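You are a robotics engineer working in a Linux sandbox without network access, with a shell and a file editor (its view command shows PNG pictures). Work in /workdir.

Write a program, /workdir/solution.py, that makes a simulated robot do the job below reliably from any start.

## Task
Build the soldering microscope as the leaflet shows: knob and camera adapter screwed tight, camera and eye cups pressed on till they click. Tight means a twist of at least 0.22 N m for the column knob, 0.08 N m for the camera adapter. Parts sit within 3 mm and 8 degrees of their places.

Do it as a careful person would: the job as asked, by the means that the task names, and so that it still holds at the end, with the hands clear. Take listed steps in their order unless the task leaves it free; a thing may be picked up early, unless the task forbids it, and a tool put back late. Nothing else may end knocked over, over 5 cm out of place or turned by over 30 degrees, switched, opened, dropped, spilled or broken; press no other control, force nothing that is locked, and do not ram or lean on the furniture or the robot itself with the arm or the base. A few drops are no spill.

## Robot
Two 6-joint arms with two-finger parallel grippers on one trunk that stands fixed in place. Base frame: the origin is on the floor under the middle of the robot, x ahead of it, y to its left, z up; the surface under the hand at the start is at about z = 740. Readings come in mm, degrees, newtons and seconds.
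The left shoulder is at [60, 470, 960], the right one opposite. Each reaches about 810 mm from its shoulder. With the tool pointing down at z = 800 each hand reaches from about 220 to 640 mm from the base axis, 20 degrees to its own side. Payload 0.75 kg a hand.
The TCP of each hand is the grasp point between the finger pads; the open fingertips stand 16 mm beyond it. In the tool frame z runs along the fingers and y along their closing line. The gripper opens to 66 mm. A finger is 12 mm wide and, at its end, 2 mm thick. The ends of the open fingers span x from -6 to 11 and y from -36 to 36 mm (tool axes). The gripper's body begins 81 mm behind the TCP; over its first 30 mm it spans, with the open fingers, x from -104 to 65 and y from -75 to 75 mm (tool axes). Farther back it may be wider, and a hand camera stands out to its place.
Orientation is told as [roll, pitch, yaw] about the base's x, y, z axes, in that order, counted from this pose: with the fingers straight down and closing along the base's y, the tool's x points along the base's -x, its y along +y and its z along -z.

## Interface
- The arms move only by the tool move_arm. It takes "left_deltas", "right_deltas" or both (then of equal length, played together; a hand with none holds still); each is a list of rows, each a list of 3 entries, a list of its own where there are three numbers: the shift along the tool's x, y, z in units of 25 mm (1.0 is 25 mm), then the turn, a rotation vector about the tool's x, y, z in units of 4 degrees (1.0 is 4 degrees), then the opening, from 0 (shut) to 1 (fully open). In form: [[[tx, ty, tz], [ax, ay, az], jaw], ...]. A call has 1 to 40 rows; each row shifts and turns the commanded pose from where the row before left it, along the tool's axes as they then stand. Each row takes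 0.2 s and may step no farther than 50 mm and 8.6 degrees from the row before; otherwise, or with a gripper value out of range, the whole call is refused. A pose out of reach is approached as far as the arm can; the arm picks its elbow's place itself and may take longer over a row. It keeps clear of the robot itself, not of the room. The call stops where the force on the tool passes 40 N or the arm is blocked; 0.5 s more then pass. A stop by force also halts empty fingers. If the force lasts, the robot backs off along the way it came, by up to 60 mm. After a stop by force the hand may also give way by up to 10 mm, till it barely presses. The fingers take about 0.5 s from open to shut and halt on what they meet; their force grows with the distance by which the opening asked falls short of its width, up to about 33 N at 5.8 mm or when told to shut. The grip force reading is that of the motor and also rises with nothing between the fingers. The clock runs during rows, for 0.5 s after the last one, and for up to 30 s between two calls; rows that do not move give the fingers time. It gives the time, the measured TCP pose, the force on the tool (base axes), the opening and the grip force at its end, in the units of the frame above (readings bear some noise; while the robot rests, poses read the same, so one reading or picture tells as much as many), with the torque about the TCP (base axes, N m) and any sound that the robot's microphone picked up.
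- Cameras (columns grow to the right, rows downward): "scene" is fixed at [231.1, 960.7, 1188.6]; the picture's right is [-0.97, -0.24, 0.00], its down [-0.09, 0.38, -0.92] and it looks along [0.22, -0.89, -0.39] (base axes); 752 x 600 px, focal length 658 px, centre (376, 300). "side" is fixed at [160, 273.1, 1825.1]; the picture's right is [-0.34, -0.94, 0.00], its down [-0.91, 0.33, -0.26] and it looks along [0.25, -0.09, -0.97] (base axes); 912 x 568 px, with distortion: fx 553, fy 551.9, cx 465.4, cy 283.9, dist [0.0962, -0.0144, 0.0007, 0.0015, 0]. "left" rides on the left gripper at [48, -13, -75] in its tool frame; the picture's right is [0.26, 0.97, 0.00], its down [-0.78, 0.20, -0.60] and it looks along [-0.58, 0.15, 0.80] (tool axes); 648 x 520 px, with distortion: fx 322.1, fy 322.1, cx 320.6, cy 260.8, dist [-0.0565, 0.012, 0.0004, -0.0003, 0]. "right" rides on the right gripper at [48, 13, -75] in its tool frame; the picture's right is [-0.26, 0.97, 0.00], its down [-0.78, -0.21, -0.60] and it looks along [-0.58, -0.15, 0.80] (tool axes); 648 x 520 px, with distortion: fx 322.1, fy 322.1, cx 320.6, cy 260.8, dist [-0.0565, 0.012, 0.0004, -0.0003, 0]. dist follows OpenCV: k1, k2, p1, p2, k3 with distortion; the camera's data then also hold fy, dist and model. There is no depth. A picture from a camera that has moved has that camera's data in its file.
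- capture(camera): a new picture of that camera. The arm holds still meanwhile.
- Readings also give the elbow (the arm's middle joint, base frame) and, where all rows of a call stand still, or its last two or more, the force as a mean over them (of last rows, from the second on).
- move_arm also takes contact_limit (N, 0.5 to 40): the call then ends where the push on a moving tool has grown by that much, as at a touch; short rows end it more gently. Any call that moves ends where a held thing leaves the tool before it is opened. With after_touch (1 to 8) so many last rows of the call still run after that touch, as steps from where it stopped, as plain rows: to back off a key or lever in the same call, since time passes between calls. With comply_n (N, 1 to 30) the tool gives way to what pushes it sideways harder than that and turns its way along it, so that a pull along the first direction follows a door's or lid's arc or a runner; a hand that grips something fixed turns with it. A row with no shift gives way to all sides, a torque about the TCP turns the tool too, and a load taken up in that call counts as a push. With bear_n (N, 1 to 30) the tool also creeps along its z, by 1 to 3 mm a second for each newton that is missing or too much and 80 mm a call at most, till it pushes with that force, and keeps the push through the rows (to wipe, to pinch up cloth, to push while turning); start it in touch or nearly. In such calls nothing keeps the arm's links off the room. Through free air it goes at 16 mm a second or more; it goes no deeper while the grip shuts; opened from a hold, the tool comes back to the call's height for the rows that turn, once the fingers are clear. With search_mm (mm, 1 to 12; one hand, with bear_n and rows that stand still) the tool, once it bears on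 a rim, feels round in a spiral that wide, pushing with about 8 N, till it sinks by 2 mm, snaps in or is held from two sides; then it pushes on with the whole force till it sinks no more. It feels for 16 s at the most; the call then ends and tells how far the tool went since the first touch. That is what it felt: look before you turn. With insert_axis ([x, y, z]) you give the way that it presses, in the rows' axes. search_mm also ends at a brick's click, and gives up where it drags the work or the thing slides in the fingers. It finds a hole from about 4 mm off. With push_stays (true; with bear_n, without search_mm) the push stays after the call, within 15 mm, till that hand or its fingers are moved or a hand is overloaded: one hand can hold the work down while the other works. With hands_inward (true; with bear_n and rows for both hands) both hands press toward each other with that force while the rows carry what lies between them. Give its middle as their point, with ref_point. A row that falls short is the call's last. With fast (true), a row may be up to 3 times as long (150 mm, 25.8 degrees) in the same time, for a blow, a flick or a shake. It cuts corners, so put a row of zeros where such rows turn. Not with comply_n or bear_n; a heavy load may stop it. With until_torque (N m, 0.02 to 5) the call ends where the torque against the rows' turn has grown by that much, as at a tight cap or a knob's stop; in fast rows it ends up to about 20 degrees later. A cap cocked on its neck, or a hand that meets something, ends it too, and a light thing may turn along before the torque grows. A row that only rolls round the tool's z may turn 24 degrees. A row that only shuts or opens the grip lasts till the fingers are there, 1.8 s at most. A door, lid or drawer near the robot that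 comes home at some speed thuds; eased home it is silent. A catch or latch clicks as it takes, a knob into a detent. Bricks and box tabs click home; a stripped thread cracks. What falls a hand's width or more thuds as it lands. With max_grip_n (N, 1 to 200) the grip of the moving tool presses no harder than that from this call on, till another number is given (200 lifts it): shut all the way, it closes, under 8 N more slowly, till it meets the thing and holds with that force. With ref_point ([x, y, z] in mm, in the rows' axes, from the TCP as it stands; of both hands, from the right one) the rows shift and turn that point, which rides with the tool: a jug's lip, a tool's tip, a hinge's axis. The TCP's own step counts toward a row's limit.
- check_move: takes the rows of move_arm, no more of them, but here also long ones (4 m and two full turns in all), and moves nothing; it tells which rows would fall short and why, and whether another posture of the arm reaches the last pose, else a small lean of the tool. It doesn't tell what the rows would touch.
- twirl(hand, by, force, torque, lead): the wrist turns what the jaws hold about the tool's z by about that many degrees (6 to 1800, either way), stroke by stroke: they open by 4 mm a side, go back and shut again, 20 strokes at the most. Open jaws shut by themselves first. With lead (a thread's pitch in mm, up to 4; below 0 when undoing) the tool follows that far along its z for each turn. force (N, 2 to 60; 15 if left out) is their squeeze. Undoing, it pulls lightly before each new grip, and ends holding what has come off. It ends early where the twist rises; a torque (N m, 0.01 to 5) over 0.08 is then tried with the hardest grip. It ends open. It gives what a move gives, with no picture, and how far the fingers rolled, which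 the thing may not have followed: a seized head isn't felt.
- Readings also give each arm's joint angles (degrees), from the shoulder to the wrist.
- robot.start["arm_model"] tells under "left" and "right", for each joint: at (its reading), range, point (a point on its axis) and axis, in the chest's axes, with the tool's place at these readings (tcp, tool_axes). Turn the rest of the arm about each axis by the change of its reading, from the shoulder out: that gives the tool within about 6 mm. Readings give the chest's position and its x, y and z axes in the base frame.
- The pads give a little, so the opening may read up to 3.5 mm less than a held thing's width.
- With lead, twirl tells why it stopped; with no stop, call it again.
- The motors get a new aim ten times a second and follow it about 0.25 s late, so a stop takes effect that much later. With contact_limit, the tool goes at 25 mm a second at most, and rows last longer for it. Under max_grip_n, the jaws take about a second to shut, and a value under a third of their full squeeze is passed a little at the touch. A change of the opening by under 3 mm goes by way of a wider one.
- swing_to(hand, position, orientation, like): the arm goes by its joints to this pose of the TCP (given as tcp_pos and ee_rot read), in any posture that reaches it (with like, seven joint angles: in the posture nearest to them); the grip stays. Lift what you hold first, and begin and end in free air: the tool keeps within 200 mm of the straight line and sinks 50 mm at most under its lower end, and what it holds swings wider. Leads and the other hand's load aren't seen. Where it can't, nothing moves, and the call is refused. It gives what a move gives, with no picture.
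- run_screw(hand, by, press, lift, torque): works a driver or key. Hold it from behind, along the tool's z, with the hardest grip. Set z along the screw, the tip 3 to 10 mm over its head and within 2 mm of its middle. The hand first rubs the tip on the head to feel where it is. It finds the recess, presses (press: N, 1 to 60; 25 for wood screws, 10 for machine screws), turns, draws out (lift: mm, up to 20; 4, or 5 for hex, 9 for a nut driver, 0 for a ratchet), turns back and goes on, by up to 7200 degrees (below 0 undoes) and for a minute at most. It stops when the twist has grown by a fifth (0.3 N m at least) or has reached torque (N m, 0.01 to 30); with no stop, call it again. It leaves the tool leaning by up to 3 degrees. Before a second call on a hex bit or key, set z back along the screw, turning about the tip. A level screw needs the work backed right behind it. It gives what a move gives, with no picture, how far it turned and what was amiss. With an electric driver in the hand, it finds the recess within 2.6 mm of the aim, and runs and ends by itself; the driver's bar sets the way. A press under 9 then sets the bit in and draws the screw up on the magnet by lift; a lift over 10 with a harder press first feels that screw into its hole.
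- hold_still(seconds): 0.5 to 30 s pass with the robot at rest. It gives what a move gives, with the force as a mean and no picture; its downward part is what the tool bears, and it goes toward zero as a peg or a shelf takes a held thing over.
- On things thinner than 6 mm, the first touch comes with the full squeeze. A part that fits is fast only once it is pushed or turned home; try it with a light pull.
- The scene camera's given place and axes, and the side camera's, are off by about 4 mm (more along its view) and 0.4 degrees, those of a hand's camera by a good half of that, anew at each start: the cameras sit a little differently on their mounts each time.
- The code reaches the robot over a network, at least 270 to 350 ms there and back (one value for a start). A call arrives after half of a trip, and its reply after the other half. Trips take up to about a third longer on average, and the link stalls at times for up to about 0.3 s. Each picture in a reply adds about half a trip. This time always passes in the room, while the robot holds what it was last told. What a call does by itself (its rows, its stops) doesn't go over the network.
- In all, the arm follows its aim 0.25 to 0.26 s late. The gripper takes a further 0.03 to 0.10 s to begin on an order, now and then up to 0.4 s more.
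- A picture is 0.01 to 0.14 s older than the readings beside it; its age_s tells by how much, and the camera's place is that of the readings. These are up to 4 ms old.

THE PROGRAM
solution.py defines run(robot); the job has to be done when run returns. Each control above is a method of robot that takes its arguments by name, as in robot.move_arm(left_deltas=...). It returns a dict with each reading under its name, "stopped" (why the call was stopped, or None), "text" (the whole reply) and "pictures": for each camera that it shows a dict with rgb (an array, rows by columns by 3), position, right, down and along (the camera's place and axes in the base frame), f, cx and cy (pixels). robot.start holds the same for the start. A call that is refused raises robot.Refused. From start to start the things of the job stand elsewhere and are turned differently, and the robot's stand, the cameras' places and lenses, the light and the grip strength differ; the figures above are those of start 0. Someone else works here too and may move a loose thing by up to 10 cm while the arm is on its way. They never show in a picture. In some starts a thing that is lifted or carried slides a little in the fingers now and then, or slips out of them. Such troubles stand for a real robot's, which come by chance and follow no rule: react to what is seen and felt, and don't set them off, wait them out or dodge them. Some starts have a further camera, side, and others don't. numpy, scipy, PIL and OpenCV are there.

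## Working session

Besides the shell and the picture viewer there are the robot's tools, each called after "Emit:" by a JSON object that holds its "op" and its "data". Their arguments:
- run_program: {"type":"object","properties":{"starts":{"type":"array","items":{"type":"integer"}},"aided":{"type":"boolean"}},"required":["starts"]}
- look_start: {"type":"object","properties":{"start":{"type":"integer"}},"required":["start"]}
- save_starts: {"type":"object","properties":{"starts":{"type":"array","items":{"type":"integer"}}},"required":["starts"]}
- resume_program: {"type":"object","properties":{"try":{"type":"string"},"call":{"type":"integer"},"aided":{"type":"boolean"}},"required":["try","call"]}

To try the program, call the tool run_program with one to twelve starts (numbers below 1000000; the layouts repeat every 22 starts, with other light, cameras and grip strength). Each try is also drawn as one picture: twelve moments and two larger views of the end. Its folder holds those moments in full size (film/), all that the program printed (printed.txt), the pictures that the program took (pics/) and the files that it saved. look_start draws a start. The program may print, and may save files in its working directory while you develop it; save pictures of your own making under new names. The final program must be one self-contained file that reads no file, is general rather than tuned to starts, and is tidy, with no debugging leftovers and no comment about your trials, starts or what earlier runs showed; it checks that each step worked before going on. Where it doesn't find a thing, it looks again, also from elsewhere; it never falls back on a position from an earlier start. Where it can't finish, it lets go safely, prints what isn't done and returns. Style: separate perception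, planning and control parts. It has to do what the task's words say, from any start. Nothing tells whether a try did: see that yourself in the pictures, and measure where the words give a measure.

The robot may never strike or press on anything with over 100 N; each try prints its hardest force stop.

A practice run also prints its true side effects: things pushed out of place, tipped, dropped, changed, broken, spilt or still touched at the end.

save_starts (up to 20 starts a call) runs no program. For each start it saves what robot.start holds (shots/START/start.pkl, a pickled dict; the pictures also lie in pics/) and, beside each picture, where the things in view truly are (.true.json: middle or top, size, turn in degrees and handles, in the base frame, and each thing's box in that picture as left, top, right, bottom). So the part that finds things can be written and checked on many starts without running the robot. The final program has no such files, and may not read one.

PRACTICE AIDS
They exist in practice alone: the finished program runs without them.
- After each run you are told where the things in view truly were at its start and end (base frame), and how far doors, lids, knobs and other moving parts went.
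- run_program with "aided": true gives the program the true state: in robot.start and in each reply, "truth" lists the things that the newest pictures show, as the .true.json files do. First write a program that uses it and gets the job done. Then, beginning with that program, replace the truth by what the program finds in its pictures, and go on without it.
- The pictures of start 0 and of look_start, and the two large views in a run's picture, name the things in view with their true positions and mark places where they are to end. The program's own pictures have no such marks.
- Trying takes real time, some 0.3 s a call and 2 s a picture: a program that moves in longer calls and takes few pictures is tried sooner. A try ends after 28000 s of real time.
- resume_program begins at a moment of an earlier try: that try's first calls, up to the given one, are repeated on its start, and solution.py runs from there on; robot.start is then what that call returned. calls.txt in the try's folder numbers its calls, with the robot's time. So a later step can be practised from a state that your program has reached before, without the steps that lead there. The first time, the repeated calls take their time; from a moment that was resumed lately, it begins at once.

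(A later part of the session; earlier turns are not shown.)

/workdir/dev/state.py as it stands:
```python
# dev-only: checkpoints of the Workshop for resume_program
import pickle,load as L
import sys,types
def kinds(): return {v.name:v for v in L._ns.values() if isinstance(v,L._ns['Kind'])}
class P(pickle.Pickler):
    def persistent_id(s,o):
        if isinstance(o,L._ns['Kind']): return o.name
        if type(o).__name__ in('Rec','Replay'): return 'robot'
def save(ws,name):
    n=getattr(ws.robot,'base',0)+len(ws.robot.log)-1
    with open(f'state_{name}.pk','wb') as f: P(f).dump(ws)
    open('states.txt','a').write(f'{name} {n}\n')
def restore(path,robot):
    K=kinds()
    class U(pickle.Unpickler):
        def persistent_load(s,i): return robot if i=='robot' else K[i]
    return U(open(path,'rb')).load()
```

```bash
cd /workdir; cat src/e_paths.py src/f_grasps.py
```

```text
# ======================================================================================
# Planning: reach, clearance, routes and places to look from
# ======================================================================================

SAFE_LOW = np.array([-170.0, -60.0, 24.0, -165.0, 12.0, -165.0])
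SAFE_HIGH = np.array([170.0, 67.0, 150.0, 165.0, 120.0, 165.0])
PARKED = np.array([-22.0, -8.0, 84.0, 0.0, 92.0, 0.0])
TRAVEL_GAP = 24.0


def aimed(hand, point, lean, swing_=0.0, roll=0.0):
    """Tool axes that lean away from the shoulder by `lean`, swung about the vertical and rolled."""
    away = point - shoulder(hand)
    return rot_z(math.degrees(math.atan2(away[1], away[0])) + swing_) @ rot_y(-lean) @ TOOL_DOWN @ rot_z(roll)


def awkwardness(q):
    """Cost of postures near the arm's limits or near a stretched elbow or wrist; infinite beyond them."""
    room = np.minimum(q - SAFE_LOW, SAFE_HIGH - q)
    cost = (np.maximum(1 - room / [20, 6, 25, 70, 22, 60], 0) ** 2) @ [1, 1, 2, 1, 2, 1]
    return np.where((room > 0).all(-1), cost, np.inf)


class Space:
    """The room as one arm meets it, with its fingers at some opening and perhaps a load (points, tool frame)."""

    def __init__(self, calibration, obstacles, opening=FULL_OPENING, load=None):
        self.calibration, self.hand, self.obstacles = calibration, calibration.hand, obstacles
        self.fingers = both_fingers(FINGER_SKIN, opening)
        self.rough = np.concatenate([self.fingers[::3], BODY_SKIN] + ([] if load is None else [load[::2]]))

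    def reach(self, T):
        """Joint readings for a tool pose, or None where the arm cannot take it with room to spare."""
        q = self.calibration.joints(T)
        return q if q is not None and (q > SAFE_LOW).all() and (q < SAFE_HIGH).all() else None

    def arm_gap(self, q, limit=40.0):
        return self.obstacles.distance(link_points(self.hand, q), limit + LINK_RADIUS).min() - LINK_RADIUS

    def gap(self, q, limit=40.0):
        """Least distance of the arm, the hand and its load from the obstacles."""
        points = apply(self.calibration.tool(q), self.rough)
        return min(self.obstacles.distance(points, limit).min(), self.arm_gap(q, limit))

    def is_free(self, start, end, gaps):
        """Whether the joints' straight way keeps its distance; `gaps` is what the two ends leave."""
        travel = np.abs(end - start) @ [11, 11, 8, 2.5, 3.5, 2]
        done = 0.0
        while done < travel:
            need = min(TRAVEL_GAP, gaps[0] - 3 + 0.08 * done, gaps[1] - 3 + 0.08 * (travel - done))
            gap = self.gap(start + (end - start) * done / travel, 70.0)
            if gap < need:
                return False
            done += max(1.3 * (gap - need), 16.0)
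        return True

    def withdrawn(self, q, rise, back):
        T = self.calibration.tool(q)
        inward = unit((shoulder(self.hand) - T[:3, 3]) * [1, 1, 0])
        return q if rise == back == 0 else self.calibration.joints(shifted(T, rise * UP + back * inward))

    def route(self, start, goal):
        """Joint postures from start to goal with free ways between them; None if there are none."""
        escapes = ((0, 0), (45, 0), (40, 45), (100, 50), (10, 100), (170, 110), (260, 190))

        def exits(q):
            own, found = self.gap(q), []
            for rise, back in escapes:
                via = self.withdrawn(q, rise, back)
                if via is not None and (via > JOINT_LOW + 2).all() and (via < JOINT_HIGH - 2).all() and via[4] > 6 \
                        and np.abs(via - q).max() < 75 and self.is_free(q, via, (own, TRAVEL_GAP + 3)):
                    found.append((math.hypot(rise, back), via, self.gap(via)))
            return found

        if self.is_free(start, goal, (self.gap(start), self.gap(goal))):
            return [start, goal]
        for a, b in sorted(itertools.product(exits(start), exits(goal)), key=lambda pair: pair[0][0] + pair[1][0]):
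            if self.is_free(a[1], b[1], (a[2], b[2])):
                return [start, a[1], b[1], goal]
        return None

    def lookout(self, point, distance, direction, near):
        """A free posture, not far from `near`, whose camera sees a point clear of the fingers along some direction."""
        mount = self.calibration.mount
        sight = mount[:3, :3] @ unit([0, -0.36, 1])
        axes = [aimed(self.hand, point, *angles)
                for angles in itertools.product(range(-10, 71, 10), (-40, -20, 0, 20, 40), range(-120, 121, 30))]
        tools = np.array([pose(point - R @ (sight * distance + mount[:3, 3]), R) for R in axes])
        postures = self.calibration.rough_joints(tools)
        askew = np.degrees(np.arccos(np.clip(tools[:, :3, :3] @ sight @ unit(direction), -1, 1)))
        costs = askew / 12 + np.nan_to_num(np.abs(postures - near).sum(1)) / 130 + awkwardness(postures)
        for T in tools[np.argsort(costs)[:60]]:
            q = self.reach(T)
            if q is not None and self.gap(q) > TRAVEL_GAP + 6:
                return q
        return None
# ======================================================================================
# Planning: where the parts belong, how to grip them, and which hand takes them there
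# ======================================================================================


class Step:
    """One step of the leaflet: a kind of part and its seat, in the frame of the part that bears it or of the stand.

    The part meets its mate `travel` above the seat; the fingers may let go `drop` above it.
    """

    def __init__(self, kind, seat, travel, on=None, drop=0.0, torque=0.0, clicks=False):
        self.kind, self.seat, self.travel, self.on = kind, seat, travel, on
        self.drop, self.torque, self.clicks = drop, torque, clicks
        self.mouth, self.thing = np.array([COLUMN_X * (kind in (RING_LIGHT, FOCUS_ARM)), 0.0, 0.0]), None

    def goal(self, world):
        return (world.stand.pose if self.on is None else self.on.frame(world)) @ self.seat

    def frame(self, world):
        """Pose of the seated part; a round one is given the turn of its seat."""
        goal, actual = self.goal(world), self.thing.pose
        if not self.kind.is_round:
            return actual
        return pose(actual[:3, 3], swing(goal[:3, 2], actual[:3, 2]) @ goal[:3, :3])


def leaflet_steps():
    def on_column(z):
        return pose((COLUMN_X, 0, z))

    sides = (-1, 1)
    light = Step(RING_LIGHT, pose((0, 0, 119.4)), 100.6)
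    holder = Step(FOCUS_ARM, pose((0, 0, 165.4)), 54.6)
    zoom = Step(ZOOM, pose((0, 0, -14.6)), 32.2, holder)
    head = Step(HEAD, pose((0, 0, 69.6)), 8.4, zoom)
    adapter = Step(ADAPTER, pose((9.2, 0, 31.9)), 4.7, head, torque=0.08)
    eyepieces = [Step(EYEPIECE, pose((-19.5, 33 * side, 31.9), rot_y(-30)) @ pose((0, 0, 6.8)), 22.5, head) for side in sides]
    return [Step(PLATE, pose((0, 0, 22.7)), 4.5, drop=2.5),
            *(Step(CLIP, pose((42, 34 * side, BASE_TOP)), 8) for side in sides),
            *(Step(LAMP, pose((0, 69 * side, BASE_TOP), rot_z(-90 * side)), 14) for side in sides),
            light, Step(LENS, pose((0, 0, 5.4)), 10.3, light), Step(SLEEVE, on_column(143.4), 76.6), holder,
            Step(WASHER, on_column(209.4), 10.6, drop=2.0), Step(KNOB, on_column(213.4), 6.6, torque=0.22),
            zoom, head, adapter, Step(CAMERA, pose((0, 0, 31.9)), 6.1, adapter, clicks=True), *eyepieces,
            *(Step(CUP, pose((0, 0, 43.8)), 5.2, eyepiece, clicks=True) for eyepiece in eyepieces)]


ALL_ROUND = range(0, 360, 15)
PAD = np.array([(x, 0, z) for x in np.arange(-8.5, 13) for z in np.arange(-3.5, 17)
                if -1.6 - 0.35 * (16.5 - z) < x < 8.4 + 0.2 * (17.5 - z)])
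FINGERTIP = FINGER_SKIN[FINGER_SKIN[:, 2] > -2]
FINGER_SHANK = FINGER_SKIN[FINGER_SKIN[:, 2] <= -2]
WRIST_SKIN = np.array([rot_z(turn) @ (LINK_RADIUS, 0, z) for turn in range(0, 360, 45) for z in (-160, -185, -210)])


def patch(width, span, tips, frame=None, turns=(0,), cost=0.0, from_below=False):
    """Grips across a surface that spans a range of heights along the z of a frame: (tool pose, width, cost).

    The fingers lean by any angle, reach down to one of the heights `tips`, and have the surface amid their pads.
    """
    frames = [pose() if frame is None else frame]
    frames += [frames[0] @ pose(UP * sum(span), rot_x(180))] * from_below
    grips = []
    for lean, roll, tip in itertools.product(range(0, 91, 10), (0, 180), tips):
        axes = rot_y(-lean) @ TOOL_DOWN @ rot_z(roll)
        lowest = min(axes[2] @ TIP_FRONT, axes[2] @ TIP_BACK)
        heights = PAD @ axes[2] - lowest + tip
        touching = PAD[(heights > span[0]) & (heights < span[1])]
        if len(touching) > 8:
            tool = pose((-touching.mean(0) @ axes[0], 0, tip - lowest), axes)
            grips += [(base @ pose(rotation=rot_z(turn)) @ tool, width, cost + 6 / math.sqrt(len(touching)))
                      for base, turn in itertools.product(frames, turns)]
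    return grips


def patches(kind):
    hub, across = pose((COLUMN_X, 0, 0)), (90, 270)
    if kind is HEAD:
        grips = [patch(58, (9, 32), (11, 17), pose((-2.8, y, 0)), across, abs(y) / 40) for y in (-36, -18, 0, 18, 36)]
        return sum(grips + [patch(29.6, (6, 29), (10, 15), pose((-19.5, y, 31.9), rot_y(-30)), ALL_ROUND, 1.5) for y in (-33, 33)], [])
    if kind is LAMP:
        return (patch(25.6, (0, 15.5), (3,), None, ALL_ROUND, from_below=True)
                + patch(17.6, (16, 40), (18,), None, ALL_ROUND, 0.3, from_below=True))
    return patch(*{PLATE: (56, (0, 9), (2.5, 3.5), None, across),
                   CLIP: (16, (10, 17), (8,), None, ALL_ROUND),
                   RING_LIGHT: (39.6, (0, 24), (4, 13), hub, ALL_ROUND),
                   FOCUS_ARM: (41.8, (0, 44), (14, 22, 27, 32), hub, ALL_ROUND),
                   LENS: (55.6, (10.3, 19), (8, 12)),
                   SLEEVE: (35.6, (0, 22), (3, 8)),
                   WASHER: (37.4, (0, 4), (-3, -1, 0.8)),
                   KNOB: (39.6, (11, 24), (7, 11, 14)),
                   ZOOM: (57.8, (32.2, 69.6), (36, 45, 54)),
                   ADAPTER: (31.6, (0, 31.9), (7, 14, 20)),
                   CAMERA: (43.6, (7.7, 32.8), (8, 14, 19)),
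                   EYEPIECE: (30, (22.5, 43.8), (21, 26, 30)),
                   CUP: (34, (0, 13), (1.5, 3))}[kind], from_below=kind.is_round and not kind.reversible)


def opening_for(width):
    """How far the fingers open to come round a thing of some width, or to leave it."""
    return min(width + 14.0, FULL_OPENING)


def least(measure, poses, points, margins=1.0):
    """For each pose, the least distance that `measure` gives for some points carried by it, in shares of margins."""
    count, points = max(1, 30000 // len(points)), np.c_[points, np.ones(len(points))].astype(np.float32)
    results = [np.zeros(0)]
    for first in range(0, len(poses), count):
        placed = points @ poses[first:first + count, :3].transpose(0, 2, 1).astype(np.float32)
        results.append((measure(placed.reshape(-1, 3)).reshape(len(placed), -1) / margins).min(1))
    return np.concatenate(results)


class Field:
    """The distance from some solid on a grid, for rating many poses at once."""

    def __init__(self, solid, low, high, cell, limit=20.0):
        self.low, self.cell = np.array(low, np.float32), cell
        self.grid = np.full(np.ceil((high - self.low) / cell).astype(int), 5 * limit, np.int8)
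        extents = np.einsum("mij,mj->mi", np.abs(solid.frames[:, :3, :3]), solid.half) + limit
        for index, (centre, extent) in enumerate(zip(solid.frames[:, :3, 3], extents)):
            first, last = (np.clip(np.ceil((centre + sign * extent - self.low) / cell), 0, self.grid.shape).astype(int) for sign in (-1, 1))
            piece = solid.subset([index])
            for x in range(first[0], last[0], 16):
                window = np.s_[x:min(x + 16, last[0]), first[1]:last[1], first[2]:last[2]]
                cells = np.mgrid[window]
                distances = piece.piece_distances(cells.reshape(3, -1).T * cell + self.low).reshape(cells.shape[1:])
                self.grid[window] = np.clip(np.rint(5 * distances), -100, self.grid[window])

    def coarse(self, points):
        cells = ((points - self.low) / self.cell + 0.5).astype(np.int32)
        return self.grid.take(np.ravel_multi_index(cells.T, self.grid.shape, mode="clip")) / np.float32(5)

    def fine(self, points):
        return map_coordinates(self.grid, ((points - self.low) / self.cell).T, np.float32, order=1, mode="nearest") / 5

    def room(self, tools, opening):
        """How much of the wanted clearance the hand has in each of some poses: little at its tips, more behind."""
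        body, room = np.r_[BODY_SKIN, WRIST_SKIN], np.full(len(tools), 1.0)
        stages = ((self.coarse, body[::9]), (self.fine, both_fingers(FINGERTIP, opening)),
                  (self.coarse, both_fingers(FINGER_SHANK, opening)), (self.coarse, body))
        for measure, points in stages:
            alive = room > LEAST_ROOM
            room[alive] = np.minimum(room[alive], least(measure, tools[alive], points, np.minimum(5.2 - 0.16 * points[:, 2], 18)))
        return room


LEAST_ROOM = 0.25


class Grips:
    """The ways to hold a kind of part: tool poses in its frame, with their widths and costs."""

    def __init__(self, kind):
        self.poses, self.widths, self.costs = (np.array(column) for column in zip(*patches(kind)))
        field = Field(kind.solid, kind.skin.min(0) - 24, kind.skin.max(0) + 24, 2.0)
        keep = least(field.coarse, self.poses, BODY_SKIN) > 8
        for width in np.unique(self.widths):
            for back, opening, need in ((0, width + 5, 1.8), *((back, opening_for(width), 2.5) for back in (0, 10, 20, 32, 45))):
                chosen = keep & (self.widths == width)
                keep[chosen] = least(field.fine, self.poses[chosen], both_fingers(FINGER_SKIN, opening) - back * UP) > need
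        self.poses, self.widths, self.costs = self.poses[keep], self.widths[keep], self.costs[keep]

    def __len__(self):
        return len(self.poses)


grips_of = functools.cache(Grips)


def likenesses(kind, where):
    """The turns, in a part's own frame, after which it looks the same; a round one's first has its y level."""
    start = math.degrees(math.atan2(where[2, 1], where[2, 0])) if kind.is_round else 0.0
    turns = [pose(rotation=rot_z(start + turn)) for turn in np.arange(0, 360, kind.period or 15)]
    flips = [pose(), pose(2 * kind.middle * UP, rot_x(180))][:1 + kind.reversible]
    return np.array([turn @ flip for flip in flips for turn in turns])


class Site:
    """A pose of a part, with the cost of each grip of each hand there, and the likeness with which it is least."""

    def __init__(self, kind, where, cost=0.0):
        self.pose, self.cost, self.likenesses = where, cost, likenesses(kind, where)
        self.costs, self.choice = None, None


class Move:
    """One carry: a hand takes a part, with the tool at `grip` in its frame, till it has the pose `goal`."""

    def __init__(self, hand, width, grip, goal, is_final):
        self.hand, self.width, self.grip, self.goal, self.is_final = hand, width, grip, goal, is_final


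class Planner:
    """Finds the carries that take a part to its seat, if need be by way of free places on the bench."""

    REGRASP, GOOD_ENOUGH = 3.0, 3.5

    def __init__(self, world, calibrations, thing):
        self.world, self.calibrations, self.thing, self.kind = world, calibrations, thing, thing.kind
        self.grips = grips_of(thing.kind)
        self.field = Field(world.obstacles([thing]), (130, -780, TABLE_Z - 8), (900, 780, TABLE_Z + 400), 4.0)

    def rate(self, site, rises, wanted=None, strokes=False):
        """Rates the grips at a site; the part also has to be in reach when shifted by each of `rises`."""
        grips, wanted = self.grips, np.ones(len(self.grips), bool) if wanted is None else wanted
        tools = (site.pose @ site.likenesses)[:, None] @ grips.poses[wanted]
        widths = np.broadcast_to(grips.widths[wanted], tools.shape[:2])
        costs = np.full((len(HANDS),) + tools.shape[:2], np.inf)
        above = tools[..., 2, 3] - 100 * tools[..., 2, 2] > TABLE_Z + 40
        for index, hand in enumerate(HANDS):
            joints = self.calibrations[hand].rough_joints
            postures = np.array([joints(tools[above] + pose(rise) - pose()) for rise in rises] + [joints(tools[above] @ pose(-40 * UP))])
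            twisted = np.ptp(np.nan_to_num(postures), axis=0).max(-1) > 50
            costs[index, above] = awkwardness(postures).max(0) + np.where(twisted, np.inf, 0)
        for width in np.unique(grips.widths):
            chosen = np.isfinite(costs).any(0) & (widths == width)
            room = self.field.room(tools[chosen], opening_for(width))
            costs[:, chosen] += np.where(room > LEAST_ROOM, 5 * (1 - room) ** 2, np.inf)
        if strokes:
            ahead = np.maximum.accumulate([np.roll(costs, k, 1) for k in range(8)])
            costs = np.min([ahead[k] + 6 / k for k in range(2, 8)], 0)
        site.costs, site.choice = np.full((len(HANDS), len(grips)), np.inf), np.zeros((len(HANDS), len(grips)), int)
        site.costs[:, wanted], site.choice[:, wanted] = costs.min(1) + grips.costs[wanted] / 2, costs.argmin(1)
        return site

    def free_spots(self):
        """Places on the mat or the bench, in the mat's frame, spread out and with the most room round them."""
        spots = corners(np.arange(BENCH_X[0] + 25, 130, 12), np.arange(-470, 471, 12), (0,))
        ring = np.array([rot_z(turn) @ (1, 0, 0) for turn in range(0, 360, 15)])
        around = spots[:, None] + ring * (0.6 * self.kind.radius + 8)
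        spots[:, 2] = ground_height(*spots.T[:2])
        spots = spots[(ground_height(around[..., 0], around[..., 1]) == spots[:, 2:]).all(1) & (spots[:, 2] < BASE_TOP)]
        others = [t.solid for t in self.world.things() if t not in (self.thing, self.world.mat)] + self.world.clutter
        room, chosen = Solid.union(others).distance(apply(self.world.mat.pose, spots + 8 * UP), 110.0), []
        while len(chosen) < 16 and room.max() > 0.5 * self.kind.radius + 14:
            chosen.append(spots[(np.minimum(room, self.kind.radius + 45) - 0.02 * np.abs(spots[:, 1])).argmax()])
            room[np.linalg.norm(spots - chosen[-1], axis=1) < 70] = 0
        return chosen

    def resting_places(self, rests):
        """Sites where the part can be set down clear of the mat's edge and of other things."""
        kind, mat, sites = self.kind, self.world.mat.pose, []
        for spot, rest in itertools.product(self.free_spots(), rests):
            upright = rest[2, 2] > 0.99
            for yaw in range(0, int(kind.period or (1 if abs(rest[2, 2]) > 0.99 else 360)), 30):
                axes = rot_z(yaw) @ rest
                skin = (kind.skin - kind.middle) @ axes.T
                place = spot - skin[:, 2].min() * UP
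                if (ground_height(*(skin * 1.15 + place).T[:2]) == spot[2]).all():
                    gap = self.field.coarse(apply(mat, (skin + place) * [1, 1, 0] + (spot[2] + 16) * UP)).min()
                    if gap > 10:
                        sites.append(Site(kind, mat @ pose(place - axes @ kind.middle, axes), self.REGRASP + 3 * (not upright)))
        return sites

    def plan(self, step):
        """The cost of the best way to the seat of a step and its first carry; None for that if there is no way."""
        seat, lifts = step.goal(self.world), (0 * UP, 50 * UP)
        source = self.rate(Site(self.kind, self.thing.pose), lifts)
        target = self.rate(Site(self.kind, seat @ pose(step.drop * UP)), (0 * UP, (step.travel + 15) * seat[:3, 2]), strokes=step.torque > 0)
        usable = np.isfinite(np.minimum(source.costs, target.costs)).any(0)
        options, onward = [(target, target.costs)], target.costs
        for rests, wanted, rounds, enough in ((self.kind.rests[:1], usable, 1, self.GOOD_ENOUGH), (self.kind.rests, None, 2, 12.0)):
            if (source.costs + onward).min() > enough:
                stops = [self.rate(site, lifts, wanted) for site in self.resting_places(rests)]
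                for _ in range(rounds):
                    options += [(site, site.costs + site.cost + (site.costs + onward).min()) for site in stops]
                    onward = np.min([costs for _, costs in options], 0)
        best = np.unravel_index((source.costs + onward).argmin(), onward.shape)
        cost, site = source.costs[best] + onward[best], min(options, key=lambda option: option[1][best])[0]
        if np.isinf(cost):
            return cost, None
        taken, left = source.likenesses[source.choice[best]], site.likenesses[site.choice[best]]
        goal = (seat if site is target else site.pose) @ left @ inverse(taken)
        return cost, Move(HANDS[best[0]], self.grips.widths[best[1]], taken @ self.grips.poses[best[1]], goal, site is target)
```

```bash
cd /workdir; cat src/g_control.py src/h_task.py; cat dev/c.py dev/v.py solution.py
```

```text
# ======================================================================================
# Control: moving soft arms with friction to where they should be
# ======================================================================================

STILL = ([0.0, 0.0, 0.0], [0.0, 0.0, 0.0])
PLAY = np.array([0.25, 0.6, 0.48, 0.2, 0.14, 0.36])
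STIFFNESS = np.array([1.2, 3.0, 3.3, 0.5, 0.45, 0.17])


class Setback(Exception):
    """A step went wrong in a way that another attempt may mend."""


def eased(length):
    """Shares of a way of `length` full rows at which rows end, with a gentle start and stop."""
    steps = np.array([0.4, 0.8] + [1.0] * max(math.ceil(length - 2.4), 0) + [0.7, 0.35, 0.15])
    return np.cumsum(steps) / steps.sum()


class Arm:
    """One arm with its gripper and camera.

    A joint stays put while its command lies within its play of it, and trails the command by that much while
    it moves. `slack` is the command less the reading; each move is led by the play.
    """

    def __init__(self, robot, hand):
        self.robot, self.hand = robot, hand
        self.calibration = Calibration(hand)
        self.slack, self.jaw = np.zeros(6), 1.0
        self.held, self.in_hand = None, None
        self.read(robot.start)

    def settle_on(self, T):
        """Refines the coarse joint readings so that they give the finer reading of the tool's pose."""
        for _ in range(3):
            now, points, axes = chain(self.hand, self.q)
            change = np.c_[np.radians(np.cross(axes, now[:3, 3] - points)), 3 * axes]
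            gap = twist_between(now, T) * [1, 1, 1, 3, 3, 3]
            self.q = self.q + np.linalg.solve(change @ change.T + 0.02 * np.eye(6), change @ gap)

    def read(self, reply):
        roll, pitch, yaw = reply[f"{self.hand}_ee_rot"]
        self.q = np.delete(np.array(reply[f"{self.hand}_joint angles"], float), 2)
        self.settle_on(pose(reply[f"{self.hand}_tcp_pos"], rot_z(yaw) @ rot_y(pitch) @ rot_x(roll) @ TOOL_DOWN))
        self.opening = float(reply[f"{self.hand}_opening"])
        self.force = np.array(reply[f"{self.hand}_wrist_force"], float)
        self.torque = np.array(reply[f"{self.hand}_wrist_torque"], float)
        self.stopped, self.text = reply.get("stopped"), reply.get("text", "")
        if self.held is not None:
            self.held.pose = self.tool @ self.in_hand

    @property
    def tool(self):
        return self.calibration.tool(self.q)

    def picture(self):
        """A new view from the hand's camera, whose pose is still the motors' reading."""
        view = View(self.robot.capture(camera=self.hand)["pictures"][self.hand])
        before = self.q
        self.settle_on(view.pose @ inverse(nominal_mount(self.hand)))
        self.slack = self.slack + before - self.q
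        view.blockers = finger_blockers(inverse(self.calibration.mount), self.opening)
        return view

    def send(self, commands, rest=2, **options):
        """Plays commanded joint postures as rows, then some rows at rest."""
        rows, command = [], self.q + self.slack
        before = forward(self.hand, command)
        for command in commands:
            after = forward(self.hand, command)
            step = inverse(before) @ after
            turn = vec_of(step[:3, :3]).round(4)
            count = max(1, math.ceil(norm(step[:3, 3]) / 48), math.ceil(norm(turn) / 8.3))
            rows += [((rot_vec(-turn * k / count) @ step[:3, 3] / (25 * count)).tolist(), (turn / (4 * count)).tolist())
                     for k in range(count)]
            before = after
        rows = [[*row, self.jaw] for row in rows + [STILL] * rest]
        for first in range(0, len(rows), 40):
            self.read(self.robot.move_arm(**{f"{self.hand}_deltas": rows[first:first + 40]}, **options))
            if self.stopped:
                break
        self.slack = np.zeros(6) if self.stopped else command - self.q

    def lead(self, postures):
        """For each posture in turn, the slack with which each joint gets there; a joint at rest is eased."""
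        slacks, before, slack = [], self.q, self.slack
        for q in postures:
            moving = np.abs(q - before) > 0.004
            slack = np.where(moving, np.sign(q - before) * PLAY, np.clip(slack, -0.6 * PLAY, 0.6 * PLAY))
            slacks.append(slack)
            before = np.where(moving, q, before)
        return np.array(slacks)

    def follow(self, postures, **options):
        """Moves through joint postures in free air."""
        start, slacks = self.q, self.lead(postures)
        self.send(np.array(postures) + slacks, **options)
        if not self.stopped:
            way = np.sign(slacks[-1]) * (np.abs(slacks[-1]) >= PLAY)
            arrived = (way != 0) & (((self.q - start) * way > 0.04) | (np.abs(postures[-1] - start) > 4))
            self.slack = np.where(arrived, way * PLAY, np.clip(self.slack, -PLAY, PLAY))

    def shift(self, offsets, **options):
        """Moves the command through some offsets from where it is, without turning it."""
        command = forward(self.hand, self.q + self.slack)
        commands = joints_for(self.hand, np.array([shifted(command, offset) for offset in offsets]))
        if np.isnan(commands).any():
            raise Setback(f"the {self.hand} arm cannot reach that far")
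        self.send(commands, **options)

    def travel(self, corners_, pace=1.0):
        """Moves through the corners of a route, straight in joint space between them."""
        dense = np.concatenate([np.linspace(a, b, 12, endpoint=False) for a, b in zip(corners_, corners_[1:])]
                               + [corners_[-1][None]])
        tools = [forward(self.hand, q) for q in dense]
        steps = np.array([twist_between(a, b) for a, b in zip(tools, tools[1:])])
        rows = np.max([np.linalg.norm(steps[:, :3], axis=1) / 36, np.linalg.norm(steps[:, 3:], axis=1) / 7,
                       np.abs(np.diff(dense, axis=0)).max(1) / 8], 0) / pace
        length = np.r_[0, np.cumsum(rows + 1e-9)]
        places = eased(length[-1]) * length[-1]
        self.follow(np.array([np.interp(places, length, column) for column in dense.T]).T)

    def postures_along(self, poses):
        """Joint readings for true tool poses that lead on from where the tool is."""
        here = self.calibration.joints(self.tool)
        postures = [self.calibration.joints(T) for T in poses]
        if here is None or any(q is None for q in postures):
            raise Setback(f"the {self.hand} arm cannot reach that far")
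        return np.array(postures) + (self.q - here if np.abs(self.q - here).max() < 1 else 0)

    def line(self, goal, step):
        """Tool poses on the straight way to a goal, at most `step` mm apart."""
        start = self.tool
        twist = twist_between(start, goal)
        length = max(norm(twist[:3]), 4 * norm(twist[3:])) / step
        shares = eased(length) if length > 2 else np.array([0.45, 0.85, 1.0])
        return [nudged(start, twist * share) for share in shares]

    def glide(self, goal, step=14.0, **options):
        """Moves the tool straight to a pose through free air."""
        self.follow(self.postures_along(self.line(goal, step)), **options)

    def run_up(self, goal, axis):
        """Offsets that end at a goal along an axis, and leave each joint's play taken up the same way each time."""
        outward = unit((goal[:3, 3] - shoulder(self.hand)) * [1, 1, 0])
        high, low = self.postures_along([shifted(goal, 10 * axis), goal])
        aside = 7 * np.cross(UP, outward) * (1 if (low[0] - high[0]) * SIDE[self.hand] > 0 else -1)
        aside = aside + 6 * outward * (1 if low[2] > high[2] else -1)
        aside = aside - axis * (aside @ axis)
        return np.array([aside * share + axis * rise for share, rise in
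                         ((1, 22), (1, 22), (0.6, 19), (0.25, 15), (0.06, 11), (0, 7), (0, 4), (0, 1.7), (0, 0.5), (0, 0))])

    def come_to(self, goal, axis, **options):
        """Brings the tool to a goal by way of its run-up."""
        poses = [shifted(goal, offset) for offset in self.run_up(goal, axis)]
        self.follow(self.postures_along(self.line(poses[0], 12.0) + poses[1:]), **options)

    def come_again(self, goal, axis, correction, **options):
        """Backs off, and repeats the run-up shifted by a correction."""
        offsets = self.run_up(goal, axis) + correction
        self.shift([10 * axis, 19 * axis, *offsets], **options)

    def push(self, postures, force, **options):
        """Follows postures while in touch, with the joints wound up to exert a force at the TCP."""
        T, points, axes = chain(self.hand, self.q)
        windup = np.cross(axes, T[:3, 3] - points) @ force / 1000 / STIFFNESS
        shares = np.minimum(np.arange(1, len(postures) + 1) / min(len(postures), 3), 1)
        self.send(np.array(postures) + self.lead(postures) + np.outer(shares, windup), **options)

    def relax(self):
        """Lets the command come back to where the arm is, so that it presses on nothing."""
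        if np.abs(self.slack / PLAY).max() > 0.3:
            self.send([self.q + self.slack * share for share in (0.5, 0.15, 0.0)])

    def set_jaw(self, opening, rest=3, **options):
        self.jaw = float(np.clip(opening / FULL_OPENING, 0, 1))
        self.send([], rest=rest, **options)
# ======================================================================================
# The job: looking round, and building step by step
# ======================================================================================


IN_HAND, SEATED = spread((1.2, 0.6, 1.2), (1.5, 2.5, 1.5)), spread(0.3, (0.2, 0.2, 0.6))


class Workshop:
    """The two arms and what they know of the table; one arm works while the other is parked."""

    def __init__(self, robot):
        self.robot, self.world = robot, World()
        self.arms = {hand: Arm(robot, hand) for hand in HANDS}
        self.steps = leaflet_steps()

    def space(self, arm, without=()):
        """The room as an arm meets it now."""
        load = None if arm.held is None else apply(arm.in_hand, arm.held.kind.skin)
        obstacles = self.world.obstacles([arm.held, *without])
        return Space(arm.calibration, obstacles, max(arm.opening, arm.jaw * FULL_OPENING), load)

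    def go(self, arm, q):
        """Takes an arm to a joint posture by a free route."""
        route = None if q is None else self.space(arm).route(arm.q, q)
        if route is None:
            raise Setback(f"the {arm.hand} arm finds no free way")
        arm.travel(route, pace=1.0 if arm.held is None else 0.75)
        if arm.stopped:
            raise Setback(f"the {arm.hand} arm was stopped on its way: {arm.stopped}")

    def park(self, arm):
        if np.abs(arm.q - PARKED).max() > 6:
            self.go(arm, PARKED)

    def take_arm(self, hand):
        """The arm of that side, with the other one out of its way."""
        self.park(self.arms[OTHER[hand]])
        return self.arms[hand]

    def fixed_views(self, fresh=False):
        names = [name for name in self.robot.start["pictures"] if name not in HANDS]
        return [View((self.robot.capture(camera=name) if fresh else self.robot.start)["pictures"][name]) for name in names]

    def look(self, arm, things=()):
        """Takes a picture, and fits the hand's camera, what it holds, the assembly and the given things to it."""
        view, world = arm.picture(), self.world
        seated = sorted((t for t in world.parts if t.seated), key=lambda t: t.solid.distance(arm.tool[None, :3, 3], 999)[0])
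        things = list(dict.fromkeys([*things, *seated[:4], *[arm.held] * (arm.held is not None)]))
        return self.interpret(arm, view, arm.q, things)

    def interpret(self, arm, view, q, things=()):
        calibration, world, held = arm.calibration, self.world, arm.held
        change = calibration.place(view, q)
        expected, before = view.pose, {thing: thing.pose for thing in things}
        if held is not None:
            held.pose = calibration.tool(q) @ arm.in_hand
            held.cov = moved_cov(IN_HAND, calibration.tool(q), held.middle)
        fit = Fit([view], [world.mat, world.stand] + list(things), world, held).run()
        marks = [thing for thing in fit.things if thing is not held]
        view.is_placed = sum(fit.support[t] * fit.seen[t] for t in marks) > max(25, 0.5 * sum(fit.seen[t] for t in marks))
        if held is not None and fit.support[held] > 0.5:
            arm.in_hand = calibration.mount @ inverse(view.pose) @ held.pose
        if view.is_placed:
            calibration.learn(change, twist_between(expected, view.pose), view.cov, fit.cov_of(view))
            view.cov = fit.cov_of(view)
        for thing in things:
            if not view.is_placed or fit.support[thing] < 0.5:
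                thing.pose = before[thing]
        if held is not None:
            held.pose = calibration.tool(q) @ arm.in_hand
        return fit

    def locate_stand(self):
        """Finds the mat with the stand on it; its pose then anchors everything else."""
        views = self.fixed_views()
        where = find_mat(views)
        if where is None:
            raise Setback("the mat is not in sight")
        both = Thing(Kind("mat and stand", slab(MAT_X, (-MAT_Y, MAT_Y), (0, MAT_TOP), 8, BROWN, GREEN) + stand_pieces()),
                     where, spread((8, 8, 0), (0, 0, 1.5)))
        Fit(views, [both], self.world).run()
        self.world.mat.pose = self.world.stand.pose = both.pose

    def survey(self):
        """Looks over the whole table with both hands; returns the views."""
        world = self.world
        behind = apply(world.stand.pose, (COLUMN_X + 90, 0, 0))[0]
        world.clutter = [Solid.of(box((190, 1300), (-1200, 1200), (TABLE_Z, TABLE_Z + 85), WOOD)
                                  + box((behind, 1300), (-1200, 1200), (TABLE_Z, TABLE_Z + 280), WOOD))]
        views = []
        for hand in HANDS:
            arm, side = self.take_arm(hand), SIDE[hand]
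            spots = [((0, 40 * side), 360), ((-50, 0), 330)]
            for row, y in enumerate((80, 200, 320, 450)):
                spots += [((x, y * side), 265 + x / 8) for x in (-140, 20, 180)[::1 - 2 * (row % 2)]]
            shots = []
            for index, (spot, distance) in enumerate(spots):
                point = apply(world.mat.pose, (*spot, 15))
                direction = unit(point - shoulder(hand)) * [0.5, 0.5, 0] + rot_z(140 * index) @ [0.25, 0, -1]
                q = self.space(arm).lookout(point, distance, direction, arm.q)
                if q is not None:
                    self.go(arm, q)
                    shots.append((arm.picture(), arm.q))
            arm.calibration.mount = fit_mount(hand, [(view, arm.opening) for view, _ in shots[::3]])
            for view, q in shots:
                view.blockers = finger_blockers(inverse(arm.calibration.mount), arm.opening)
                self.interpret(arm, view, q)
            views += [view for view, _ in shots]
        return views

    def take_stock(self):
        world, views = self.world, self.survey()
        world.clutter = []
        finder = Finder(views, world)
        finder.find_leaflet()
        finder.find_cloths()
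        finder.find(world.parts)

    def plan(self, step):
        calibrations = {hand: arm.calibration for hand, arm in self.arms.items()}
        things = [step.thing] if step.thing else [t for t in self.world.parts if t.kind is step.kind and not t.seated and t.pose is not None]
        options = [(*Planner(self.world, calibrations, thing).plan(step), thing) for thing in things]
        _, move, step.thing = min(options, key=lambda option: option[0])
        return move

    def loosen(self, thing, shift=2.0):
        level = is_level(thing, self.world.mat.pose)
        thing.cov = spread((shift, shift, 0.3), (0.3, 0.3, 3)) if level else spread((shift, shift, 1), 3)

    def pick(self, thing, move):
        arm = self.take_arm(move.hand)
        arm.jaw = opening_for(move.width) / FULL_OPENING

        def tool(back):
            return thing.pose @ move.grip @ pose(-back * UP)

        sight = (tool(0) @ arm.calibration.mount)[:3, 2] * [0.7, 0.7, 1]
        self.go(arm, self.space(arm).lookout(thing.middle, 190, sight, arm.calibration.joints(tool(30))))
        self.loosen(thing)
        fit = self.look(arm, [thing])
        note("far", thing, fit)
        self.go(arm, arm.calibration.joints(tool(32)))
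        self.loosen(thing, 1.5)
        fit = self.look(arm, [thing])
        note("near", thing, fit)
        arm.glide(tool(0), 8.0)
        note("in", twist_between(tool(0), arm.tool))
        if norm(twist_between(tool(0), arm.tool)[:3]) > 1.2:
            arm.glide(tool(0))
            note("in", twist_between(tool(0), arm.tool))
        grip = inverse(arm.tool) @ thing.pose
        arm.set_jaw(0, 5)
        note("shut", move.width, arm.opening)
        centre = apply(inverse(move.grip), move.grip[:3, 3])
        arm.held, arm.in_hand = thing, shifted(grip, [0, centre[1] - apply(grip, move.grip[:3, 3])[1], 0])
        arm.glide(shifted(arm.tool, 50 * UP))
        before = arm.in_hand
        fit = self.look(arm)
        note("held", thing, fit, twist_between(before, arm.in_hand))
        return arm

    def let_go(self, arm, width):
        arm.set_jaw(opening_for(width), 4)
        thing, arm.held = arm.held, None
        arm.glide(arm.tool @ pose(-38 * UP), 10.0)
        return thing

    def set_down(self, arm, move):
        def tool(rise):
            return shifted(move.goal, rise * UP) @ inverse(arm.in_hand)

        self.go(arm, arm.calibration.joints(tool(30)))
        self.look(arm)
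        arm.glide(tool(-1.0), 7.0)
        note("down", twist_between(tool(0), arm.tool), arm.force)
        thing = self.let_go(arm, move.width)
        self.loosen(thing)
        note("set", thing, self.look(arm, [thing]))

    def insert(self, arm, step, move):
        world, thing = self.world, step.thing
        turn = inverse(step.goal(world)) @ move.goal
        mouth = apply(inverse(turn), step.mouth)

        def tool(rise):
            return step.goal(world) @ pose(rise * UP) @ turn @ inverse(arm.in_hand)

        def off():
            return apply(inverse(step.goal(world)), apply(thing.pose, mouth)) - step.mouth

        def lean():
            return vec_of((inverse(step.goal(world)) @ thing.pose @ inverse(turn))[:3, :3])

        axis, hover = step.goal(world)[:3, 2], step.travel + 3
        self.go(arm, arm.calibration.joints(tool(hover + 22)))
        note("above", thing, self.look(arm), off(), lean())
        arm.come_to(tool(hover), axis)
        note("came", off(), lean())
        for _ in range(4):
            note("hover", thing, self.look(arm), off(), lean())
            if norm(off()[:2]) < 0.3:
                break
            arm.come_again(tool(hover), axis, step.goal(world)[:3, :3] @ (hover * UP - off()))
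            note("again", off(), lean())
        depth = off()[2] - max(step.travel - 7, -2)
        arm.shift([-axis * d for d in np.linspace(0, depth, 7)[1:]])
        note("entered", off(), lean(), arm.force)
        note("look", thing, self.look(arm), off(), lean())
        if off()[2] > step.travel - 2:
            arm.send([], rest=5, bear_n=8, search_mm=3, insert_axis=(-axis @ arm.tool[:3, :3]).tolist())
            note("searched", arm.stopped, arm.text.split("\n")[-1], off(), lean(), arm.force)
            note("look", thing, self.look(arm), off(), lean())
        if off()[2] > 6:
            arm.glide(tool(2), 8.0)
            note("slid", arm.stopped, off(), lean(), arm.force)
        arm.shift([-axis * d for d in np.linspace(0, max(off()[2], 0) + 6, 6)[1:]])
        note("pressed", arm.stopped, off(), lean(), arm.force)
        note("look", thing, self.look(arm), off(), lean())
        arm.shift([axis * 3, axis * 5])
        self.let_go(arm, move.width)
        thing.cov = spread(1.5, 2.0)
        note("left", thing, self.look(arm, [thing]), off(), lean())
        thing.cov, thing.seated = SEATED, True

    def do(self, step):
        while True:
            move = self.plan(step)
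            note("==", step.kind.name, move.hand, move.is_final, angle_between((move.goal @ move.grip)[:3, 2], -UP))
            arm = self.pick(step.thing, move)
            checkpoint(self, f"{self.steps.index(step)}held", move)
            if move.is_final:
                return self.insert(arm, step, move)
            self.set_down(arm, move)
import os; os.environ['OMP_NUM_THREADS']='1'; os.environ['OPENBLAS_NUM_THREADS']='1'
import sys; sys.path.insert(0,'/workdir/dev')
import load as L; L.load(); globals().update({k:v for k,v in L._ns.items() if not k.startswith('_')})
from rec import *
from mont import mont
cv2.setNumThreads(1)
np.set_printoptions(precision=2,suppress=True,linewidth=200)
def TT(r,h):
    a,b,c=r[h+'_ee_rot']; return pose(r[h+'_tcp_pos'],rot_z(c)@rot_y(b)@rot_x(a)@TOOL_DOWN)
def fmt(a,w=6,p=2): return ''.join(f'{x:{w}.{p}f}' for x in a)
import json
def truth(s):
    seen={}
    for f in sorted(glob.glob(f'/workdir/shots/{s%22}/pics/*.true.json')):
        for t in json.load(open(f))['things']: seen[(t['name'],tuple(t['centre']))]=t
    return list(seen.values())
def kind_of(n): return [k for k in KIT if k.name in n and not(k is CAMERA)][0]
import state
def note(*a):
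    out=[]; th=None
    for x in a:
        if isinstance(x,Thing): th=x
        elif isinstance(x,Fit): out.append(f"[{'' if th is None else f'{x.support.get(th,0):.2f}/{x.seen.get(th,0)} '}bg {sum(x.support[t]*x.seen[t] for t in x.things if t is not th):.0f}/{sum(x.seen[t] for t in x.things if t is not th)}]")
        elif isinstance(x,np.ndarray): out.append('('+' '.join(f'{v:.1f}' for v in x.ravel())+')')
        elif isinstance(x,float): out.append(f'{x:.1f}')
        else: out.append(str(x))
    r=Rec.current
    open('notes.txt','a').write((f'{r.base+len(r.log)-1} ' if r else '')+' '.join(out)+'\n')
def checkpoint(ws,name,extra=None):
    ws.extra=extra; state.save(ws,name)
L._ns.update(note=note,checkpoint=checkpoint)
def overlay(w,view,things,name):
    im=view.image[...,::-1].copy()
    for t in things:
        if t.pose is not None and view.inside(view.project(apply(t.pose,t.kind.skin))).any():
            e=Edges(view,t.solid,w.solids([t]),6,300)
            for u in e.uv: cv2.circle(im,(int(u[0]*4),int(u[1]*4)),3,(0,255,255) if t.kind in(MAT,STAND) else (255,0,255),-1,cv2.LINE_AA,shift=2)
    os.makedirs('ov',exist_ok=True); cv2.imwrite(f'ov/{name}.jpg',im)
def with_overlays():
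    old=Workshop.interpret
    def new(self,arm,view,q,things=()):
        fit=old(self,arm,view,q,things)
        if things: overlay(self.world,view,fit.things,self.robot.base+len(self.robot.log)-1)
        return fit
    Workshop.interpret=new
def resume(robot,run,name):
    base=dict(l.split() for l in open(f'/workdir/runs/{run}/states.txt'))[name]; open('base.txt','w').write(base)
    return state.restore(f'/workdir/runs/{run}/state_{name}.pk',Rec(robot,int(base)))
from c import *
# v.py run call call ... : montage of the pictures taken at these calls (overlay if there is one)
d='/workdir/runs/'+sys.argv[1]; Lg=None; ims=[]; opts=[a for a in sys.argv[2:] if a[0]=='-']
for a in [a for a in sys.argv[2:] if a[0]!='-']:
    f=f'{d}/ov/{a}.jpg'
    if os.path.exists(f) and '-r' not in opts: im=cv2.imread(f)
    else:
        if Lg is None: Lg=readlog(d); base=int(open(d+'/base.txt').read()) if os.path.exists(d+'/base.txt') else 0
        im=list(unpack(Lg[int(a)-base][2])['pictures'].values())[0]['rgb'][...,::-1].copy()
    if '-z' in opts: im=cv2.resize(im[90:400,130:510],None,fx=1.7,fy=1.7,interpolation=cv2.INTER_CUBIC)
    if '-g' in opts: im=(255*(im/255.)**.6).astype(np.uint8)
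    cv2.putText(im,a,(8,28),0,.9,(0,0,255),2); ims.append(im)
n=len(ims); cols=1 if n==1 else 2 if n in(2,4) else 3 if n<10 else 4
mont(ims,'/workdir/view/a.png',cols,1 if n<5 else .7 if n<10 else .55)
import sys; sys.path.insert(0,'/workdir/dev')
from c import *
with_overlays()
def run(robot):
    w=Workshop(Rec(robot)); w.locate_stand(); w.take_stock(); checkpoint(w,'stock')
    step=w.steps[5]; move=w.plan(step); note(move.hand,move.is_final); arm=w.pick(step.thing,move); world,thing=w.world,step.thing
    turn = inverse(step.goal(world)) @ move.goal
    mouth = apply(inverse(turn), step.mouth)
    def tool(rise): return step.goal(world) @ pose(rise * UP) @ turn @ inverse(arm.in_hand)
    def off(): return apply(inverse(step.goal(world)), apply(thing.pose, mouth)) - step.mouth - step.travel*UP
    def lean(): return vec_of((inverse(step.goal(world)) @ thing.pose @ inverse(turn))[:3, :3])
    axis, hover = UP, step.travel + 3
    w.go(arm, arm.calibration.joints(tool(hover + 22)))
    note("above", thing, w.look(arm), off(), lean()); checkpoint(w,'above',move)
    for d in ((0,0),(0,0),(1.5,0),(-1.5,0),(0,1.5),(0,-1.5),(3,0),(0,3)):
        d=np.r_[d,0.]; arm.come_to(shifted(tool(hover),d),axis); note('came',d,off(),lean())
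        note("hover", thing, w.look(arm), off(), lean())
        for k in range(3):
            arm.shift([-axis*x for x in (2,4,5.5)]); note("   down", off(), lean(), arm.force, arm.stopped)
        note("look", thing, w.look(arm), off(), lean())
        arm.shift([axis*x for x in (5,10,15,20,25)])
```

```bash
cd /workdir; cat runs/016_start34/notes.txt | head -70; cd dev; python v.py 016_start34 67 69 71 75
```

```text
58 left True
61 far [0.80/260 bg 121/121]
63 near [0.89/257 bg 17/17]
64 in (0.9 -0.4 0.7 -0.4 0.3 -0.2)
65 shut 39.6 39.4
67 held [0.48/260 bg 13/13] (0.0 0.0 0.0 0.0 0.0 0.0)
69 above [0.48/260 bg 0/0] (-1.8 1.3 20.9) (0.8 0.1 0.3)
70 came (0.0 0.0 0.0) (1.5 0.2 3.9) (0.1 -0.6 0.2)
71 hover [0.44/260 bg 0/0] (1.5 0.4 3.9) (0.1 -0.6 0.2)
72    down (0.8 -0.4 3.3) (-0.2 -0.8 0.2) (-0.7 -2.8 2.9) None
73    down (0.1 -1.4 2.8) (-0.4 -1.1 -0.1) (0.6 -4.8 6.4) None
74    down (-0.5 -2.6 -1.0) (-0.6 -1.2 -0.4) (1.9 -4.0 6.0) None
75 look [0.40/260 bg 0/0] (-0.2 -2.8 -1.3) (-0.6 -1.2 -0.3)
77 came (0.0 0.0 0.0) (-0.9 -0.8 -0.4) (0.2 0.6 0.0)
78 hover [0.39/260 bg 0/0] (-0.7 -1.0 -0.3) (0.1 0.6 -0.0)
79    down (-1.1 -1.5 -0.9) (-0.0 0.0 -0.4) (2.5 -8.2 5.6) None
80    down (-0.8 -1.4 -2.0) (-0.4 -0.3 -0.4) (2.1 -6.0 6.1) None
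81    down (-0.1 -1.4 -3.4) (-0.5 -0.7 -0.3) (3.7 -8.6 4.8) None
82 look [0.34/260 bg 0/0] (0.2 -1.2 -3.4) (-0.6 -0.7 -0.3)
84 came (1.5 0.0 0.0) (0.3 -0.0 5.1) (-0.2 -0.5 -0.4)
85 hover [0.40/260 bg 0/0] (0.5 -0.1 5.2) (-0.2 -0.5 -0.3)
86    down (0.1 -1.0 3.9) (-0.3 -0.7 -0.4) (1.4 -6.7 5.8) None
87    down (0.9 -1.7 2.7) (-0.6 -1.2 -0.4) (0.9 -5.0 6.2) None
88    down (-0.5 -2.1 -1.2) (-0.8 -1.1 -0.5) (-0.6 -1.7 5.3) None
89 look [0.38/260 bg 0/0] (-0.2 -2.2 -1.3) (-0.9 -1.1 -0.4)
91 came (-1.5 0.0 0.0) (-4.6 -3.7 8.4) (-0.6 -0.1 0.1)
92 hover [0.42/260 bg 0/0] (-4.5 -3.6 8.3) (-0.6 -0.1 0.1)
93    down (-4.6 -3.8 5.3) (-0.6 -0.1 -0.1) (1.4 -7.9 2.3) None
94    down (-4.3 -3.3 2.8) (-0.8 -0.4 0.1) (1.7 -6.6 5.1) None
95    down (-3.8 -3.1 0.6) (-0.9 -0.7 0.1) (0.5 -6.9 6.2) None
96 look [0.34/260 bg 0/0] (-3.7 -3.2 0.4) (-0.9 -0.7 0.1)
98 came (0.0 1.5 0.0) (1.9 3.6 5.4) (0.1 -0.3 -0.1)
99 hover [0.37/260 bg 21/22] (2.1 3.3 5.3) (0.1 -0.3 -0.1)
100    down (1.0 2.0 4.1) (-0.2 -0.6 -0.2) (0.6 -6.7 6.0) None
101    down (0.7 1.8 2.7) (-0.5 -0.9 -0.3) (0.0 -5.5 5.8) None
102    down (-0.5 1.1 -0.1) (-0.7 -1.0 -0.3) (-2.4 -0.2 5.0) None
103 look [0.32/260 bg 0/0] (0.1 0.9 0.1) (-0.7 -1.0 -0.3)
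105 came (0.0 -1.5 0.0) (2.7 1.1 3.1) (-0.2 -0.0 0.4)
106 hover [0.35/260 bg 0/0] (2.8 0.8 3.1) (-0.3 0.0 0.4)
107    down (2.2 0.5 2.8) (-0.4 -0.1 0.1) (3.7 -9.7 3.3) None
108    down (1.7 -0.5 2.2) (-0.6 -0.4 0.2) (0.9 -6.3 5.3) None
109    down (1.1 -1.0 -1.4) (-0.7 -0.7 0.1) (3.4 -8.7 5.7) None
110 look [0.37/260 bg 0/0] (1.6 -1.0 -1.4) (-0.7 -0.7 0.1)
112 came (3.0 0.0 0.0) (5.7 2.5 2.8) (0.1 0.1 0.4)
113 hover [0.40/260 bg 0/0] (5.6 2.4 3.0) (0.1 0.2 0.5)
114    down (5.5 1.2 2.8) (-0.1 -0.1 0.2) (5.8 -9.0 3.8) None
115    down (5.0 0.3 2.6) (-0.4 -0.4 0.1) (1.5 -5.7 7.6) None
116    down (4.4 -0.4 2.3) (-0.7 -0.7 0.1) (-1.6 -2.4 5.3) None
117 look [0.32/260 bg 0/0] (4.5 -0.6 2.1) (-0.8 -0.7 0.1)
119 came (0.0 3.0 0.0) (2.8 4.6 0.9) (0.2 0.1 -0.0)
120 hover [0.35/260 bg 15/16] (2.7 4.2 0.9) (0.1 0.1 -0.0)
121    down (0.9 3.0 -2.4) (-0.0 0.0 -0.2) (1.5 -5.5 4.1) None
122    down (2.1 3.1 -3.6) (-0.2 -0.5 -0.1) (2.8 -7.4 5.5) None
123    down (2.0 2.8 -4.6) (-0.4 -0.5 -0.0) (-1.8 -1.0 7.3) None
124 look [0.40/260 bg 0/0] (2.3 2.6 -4.7) (-0.5 -0.6 -0.0)
```

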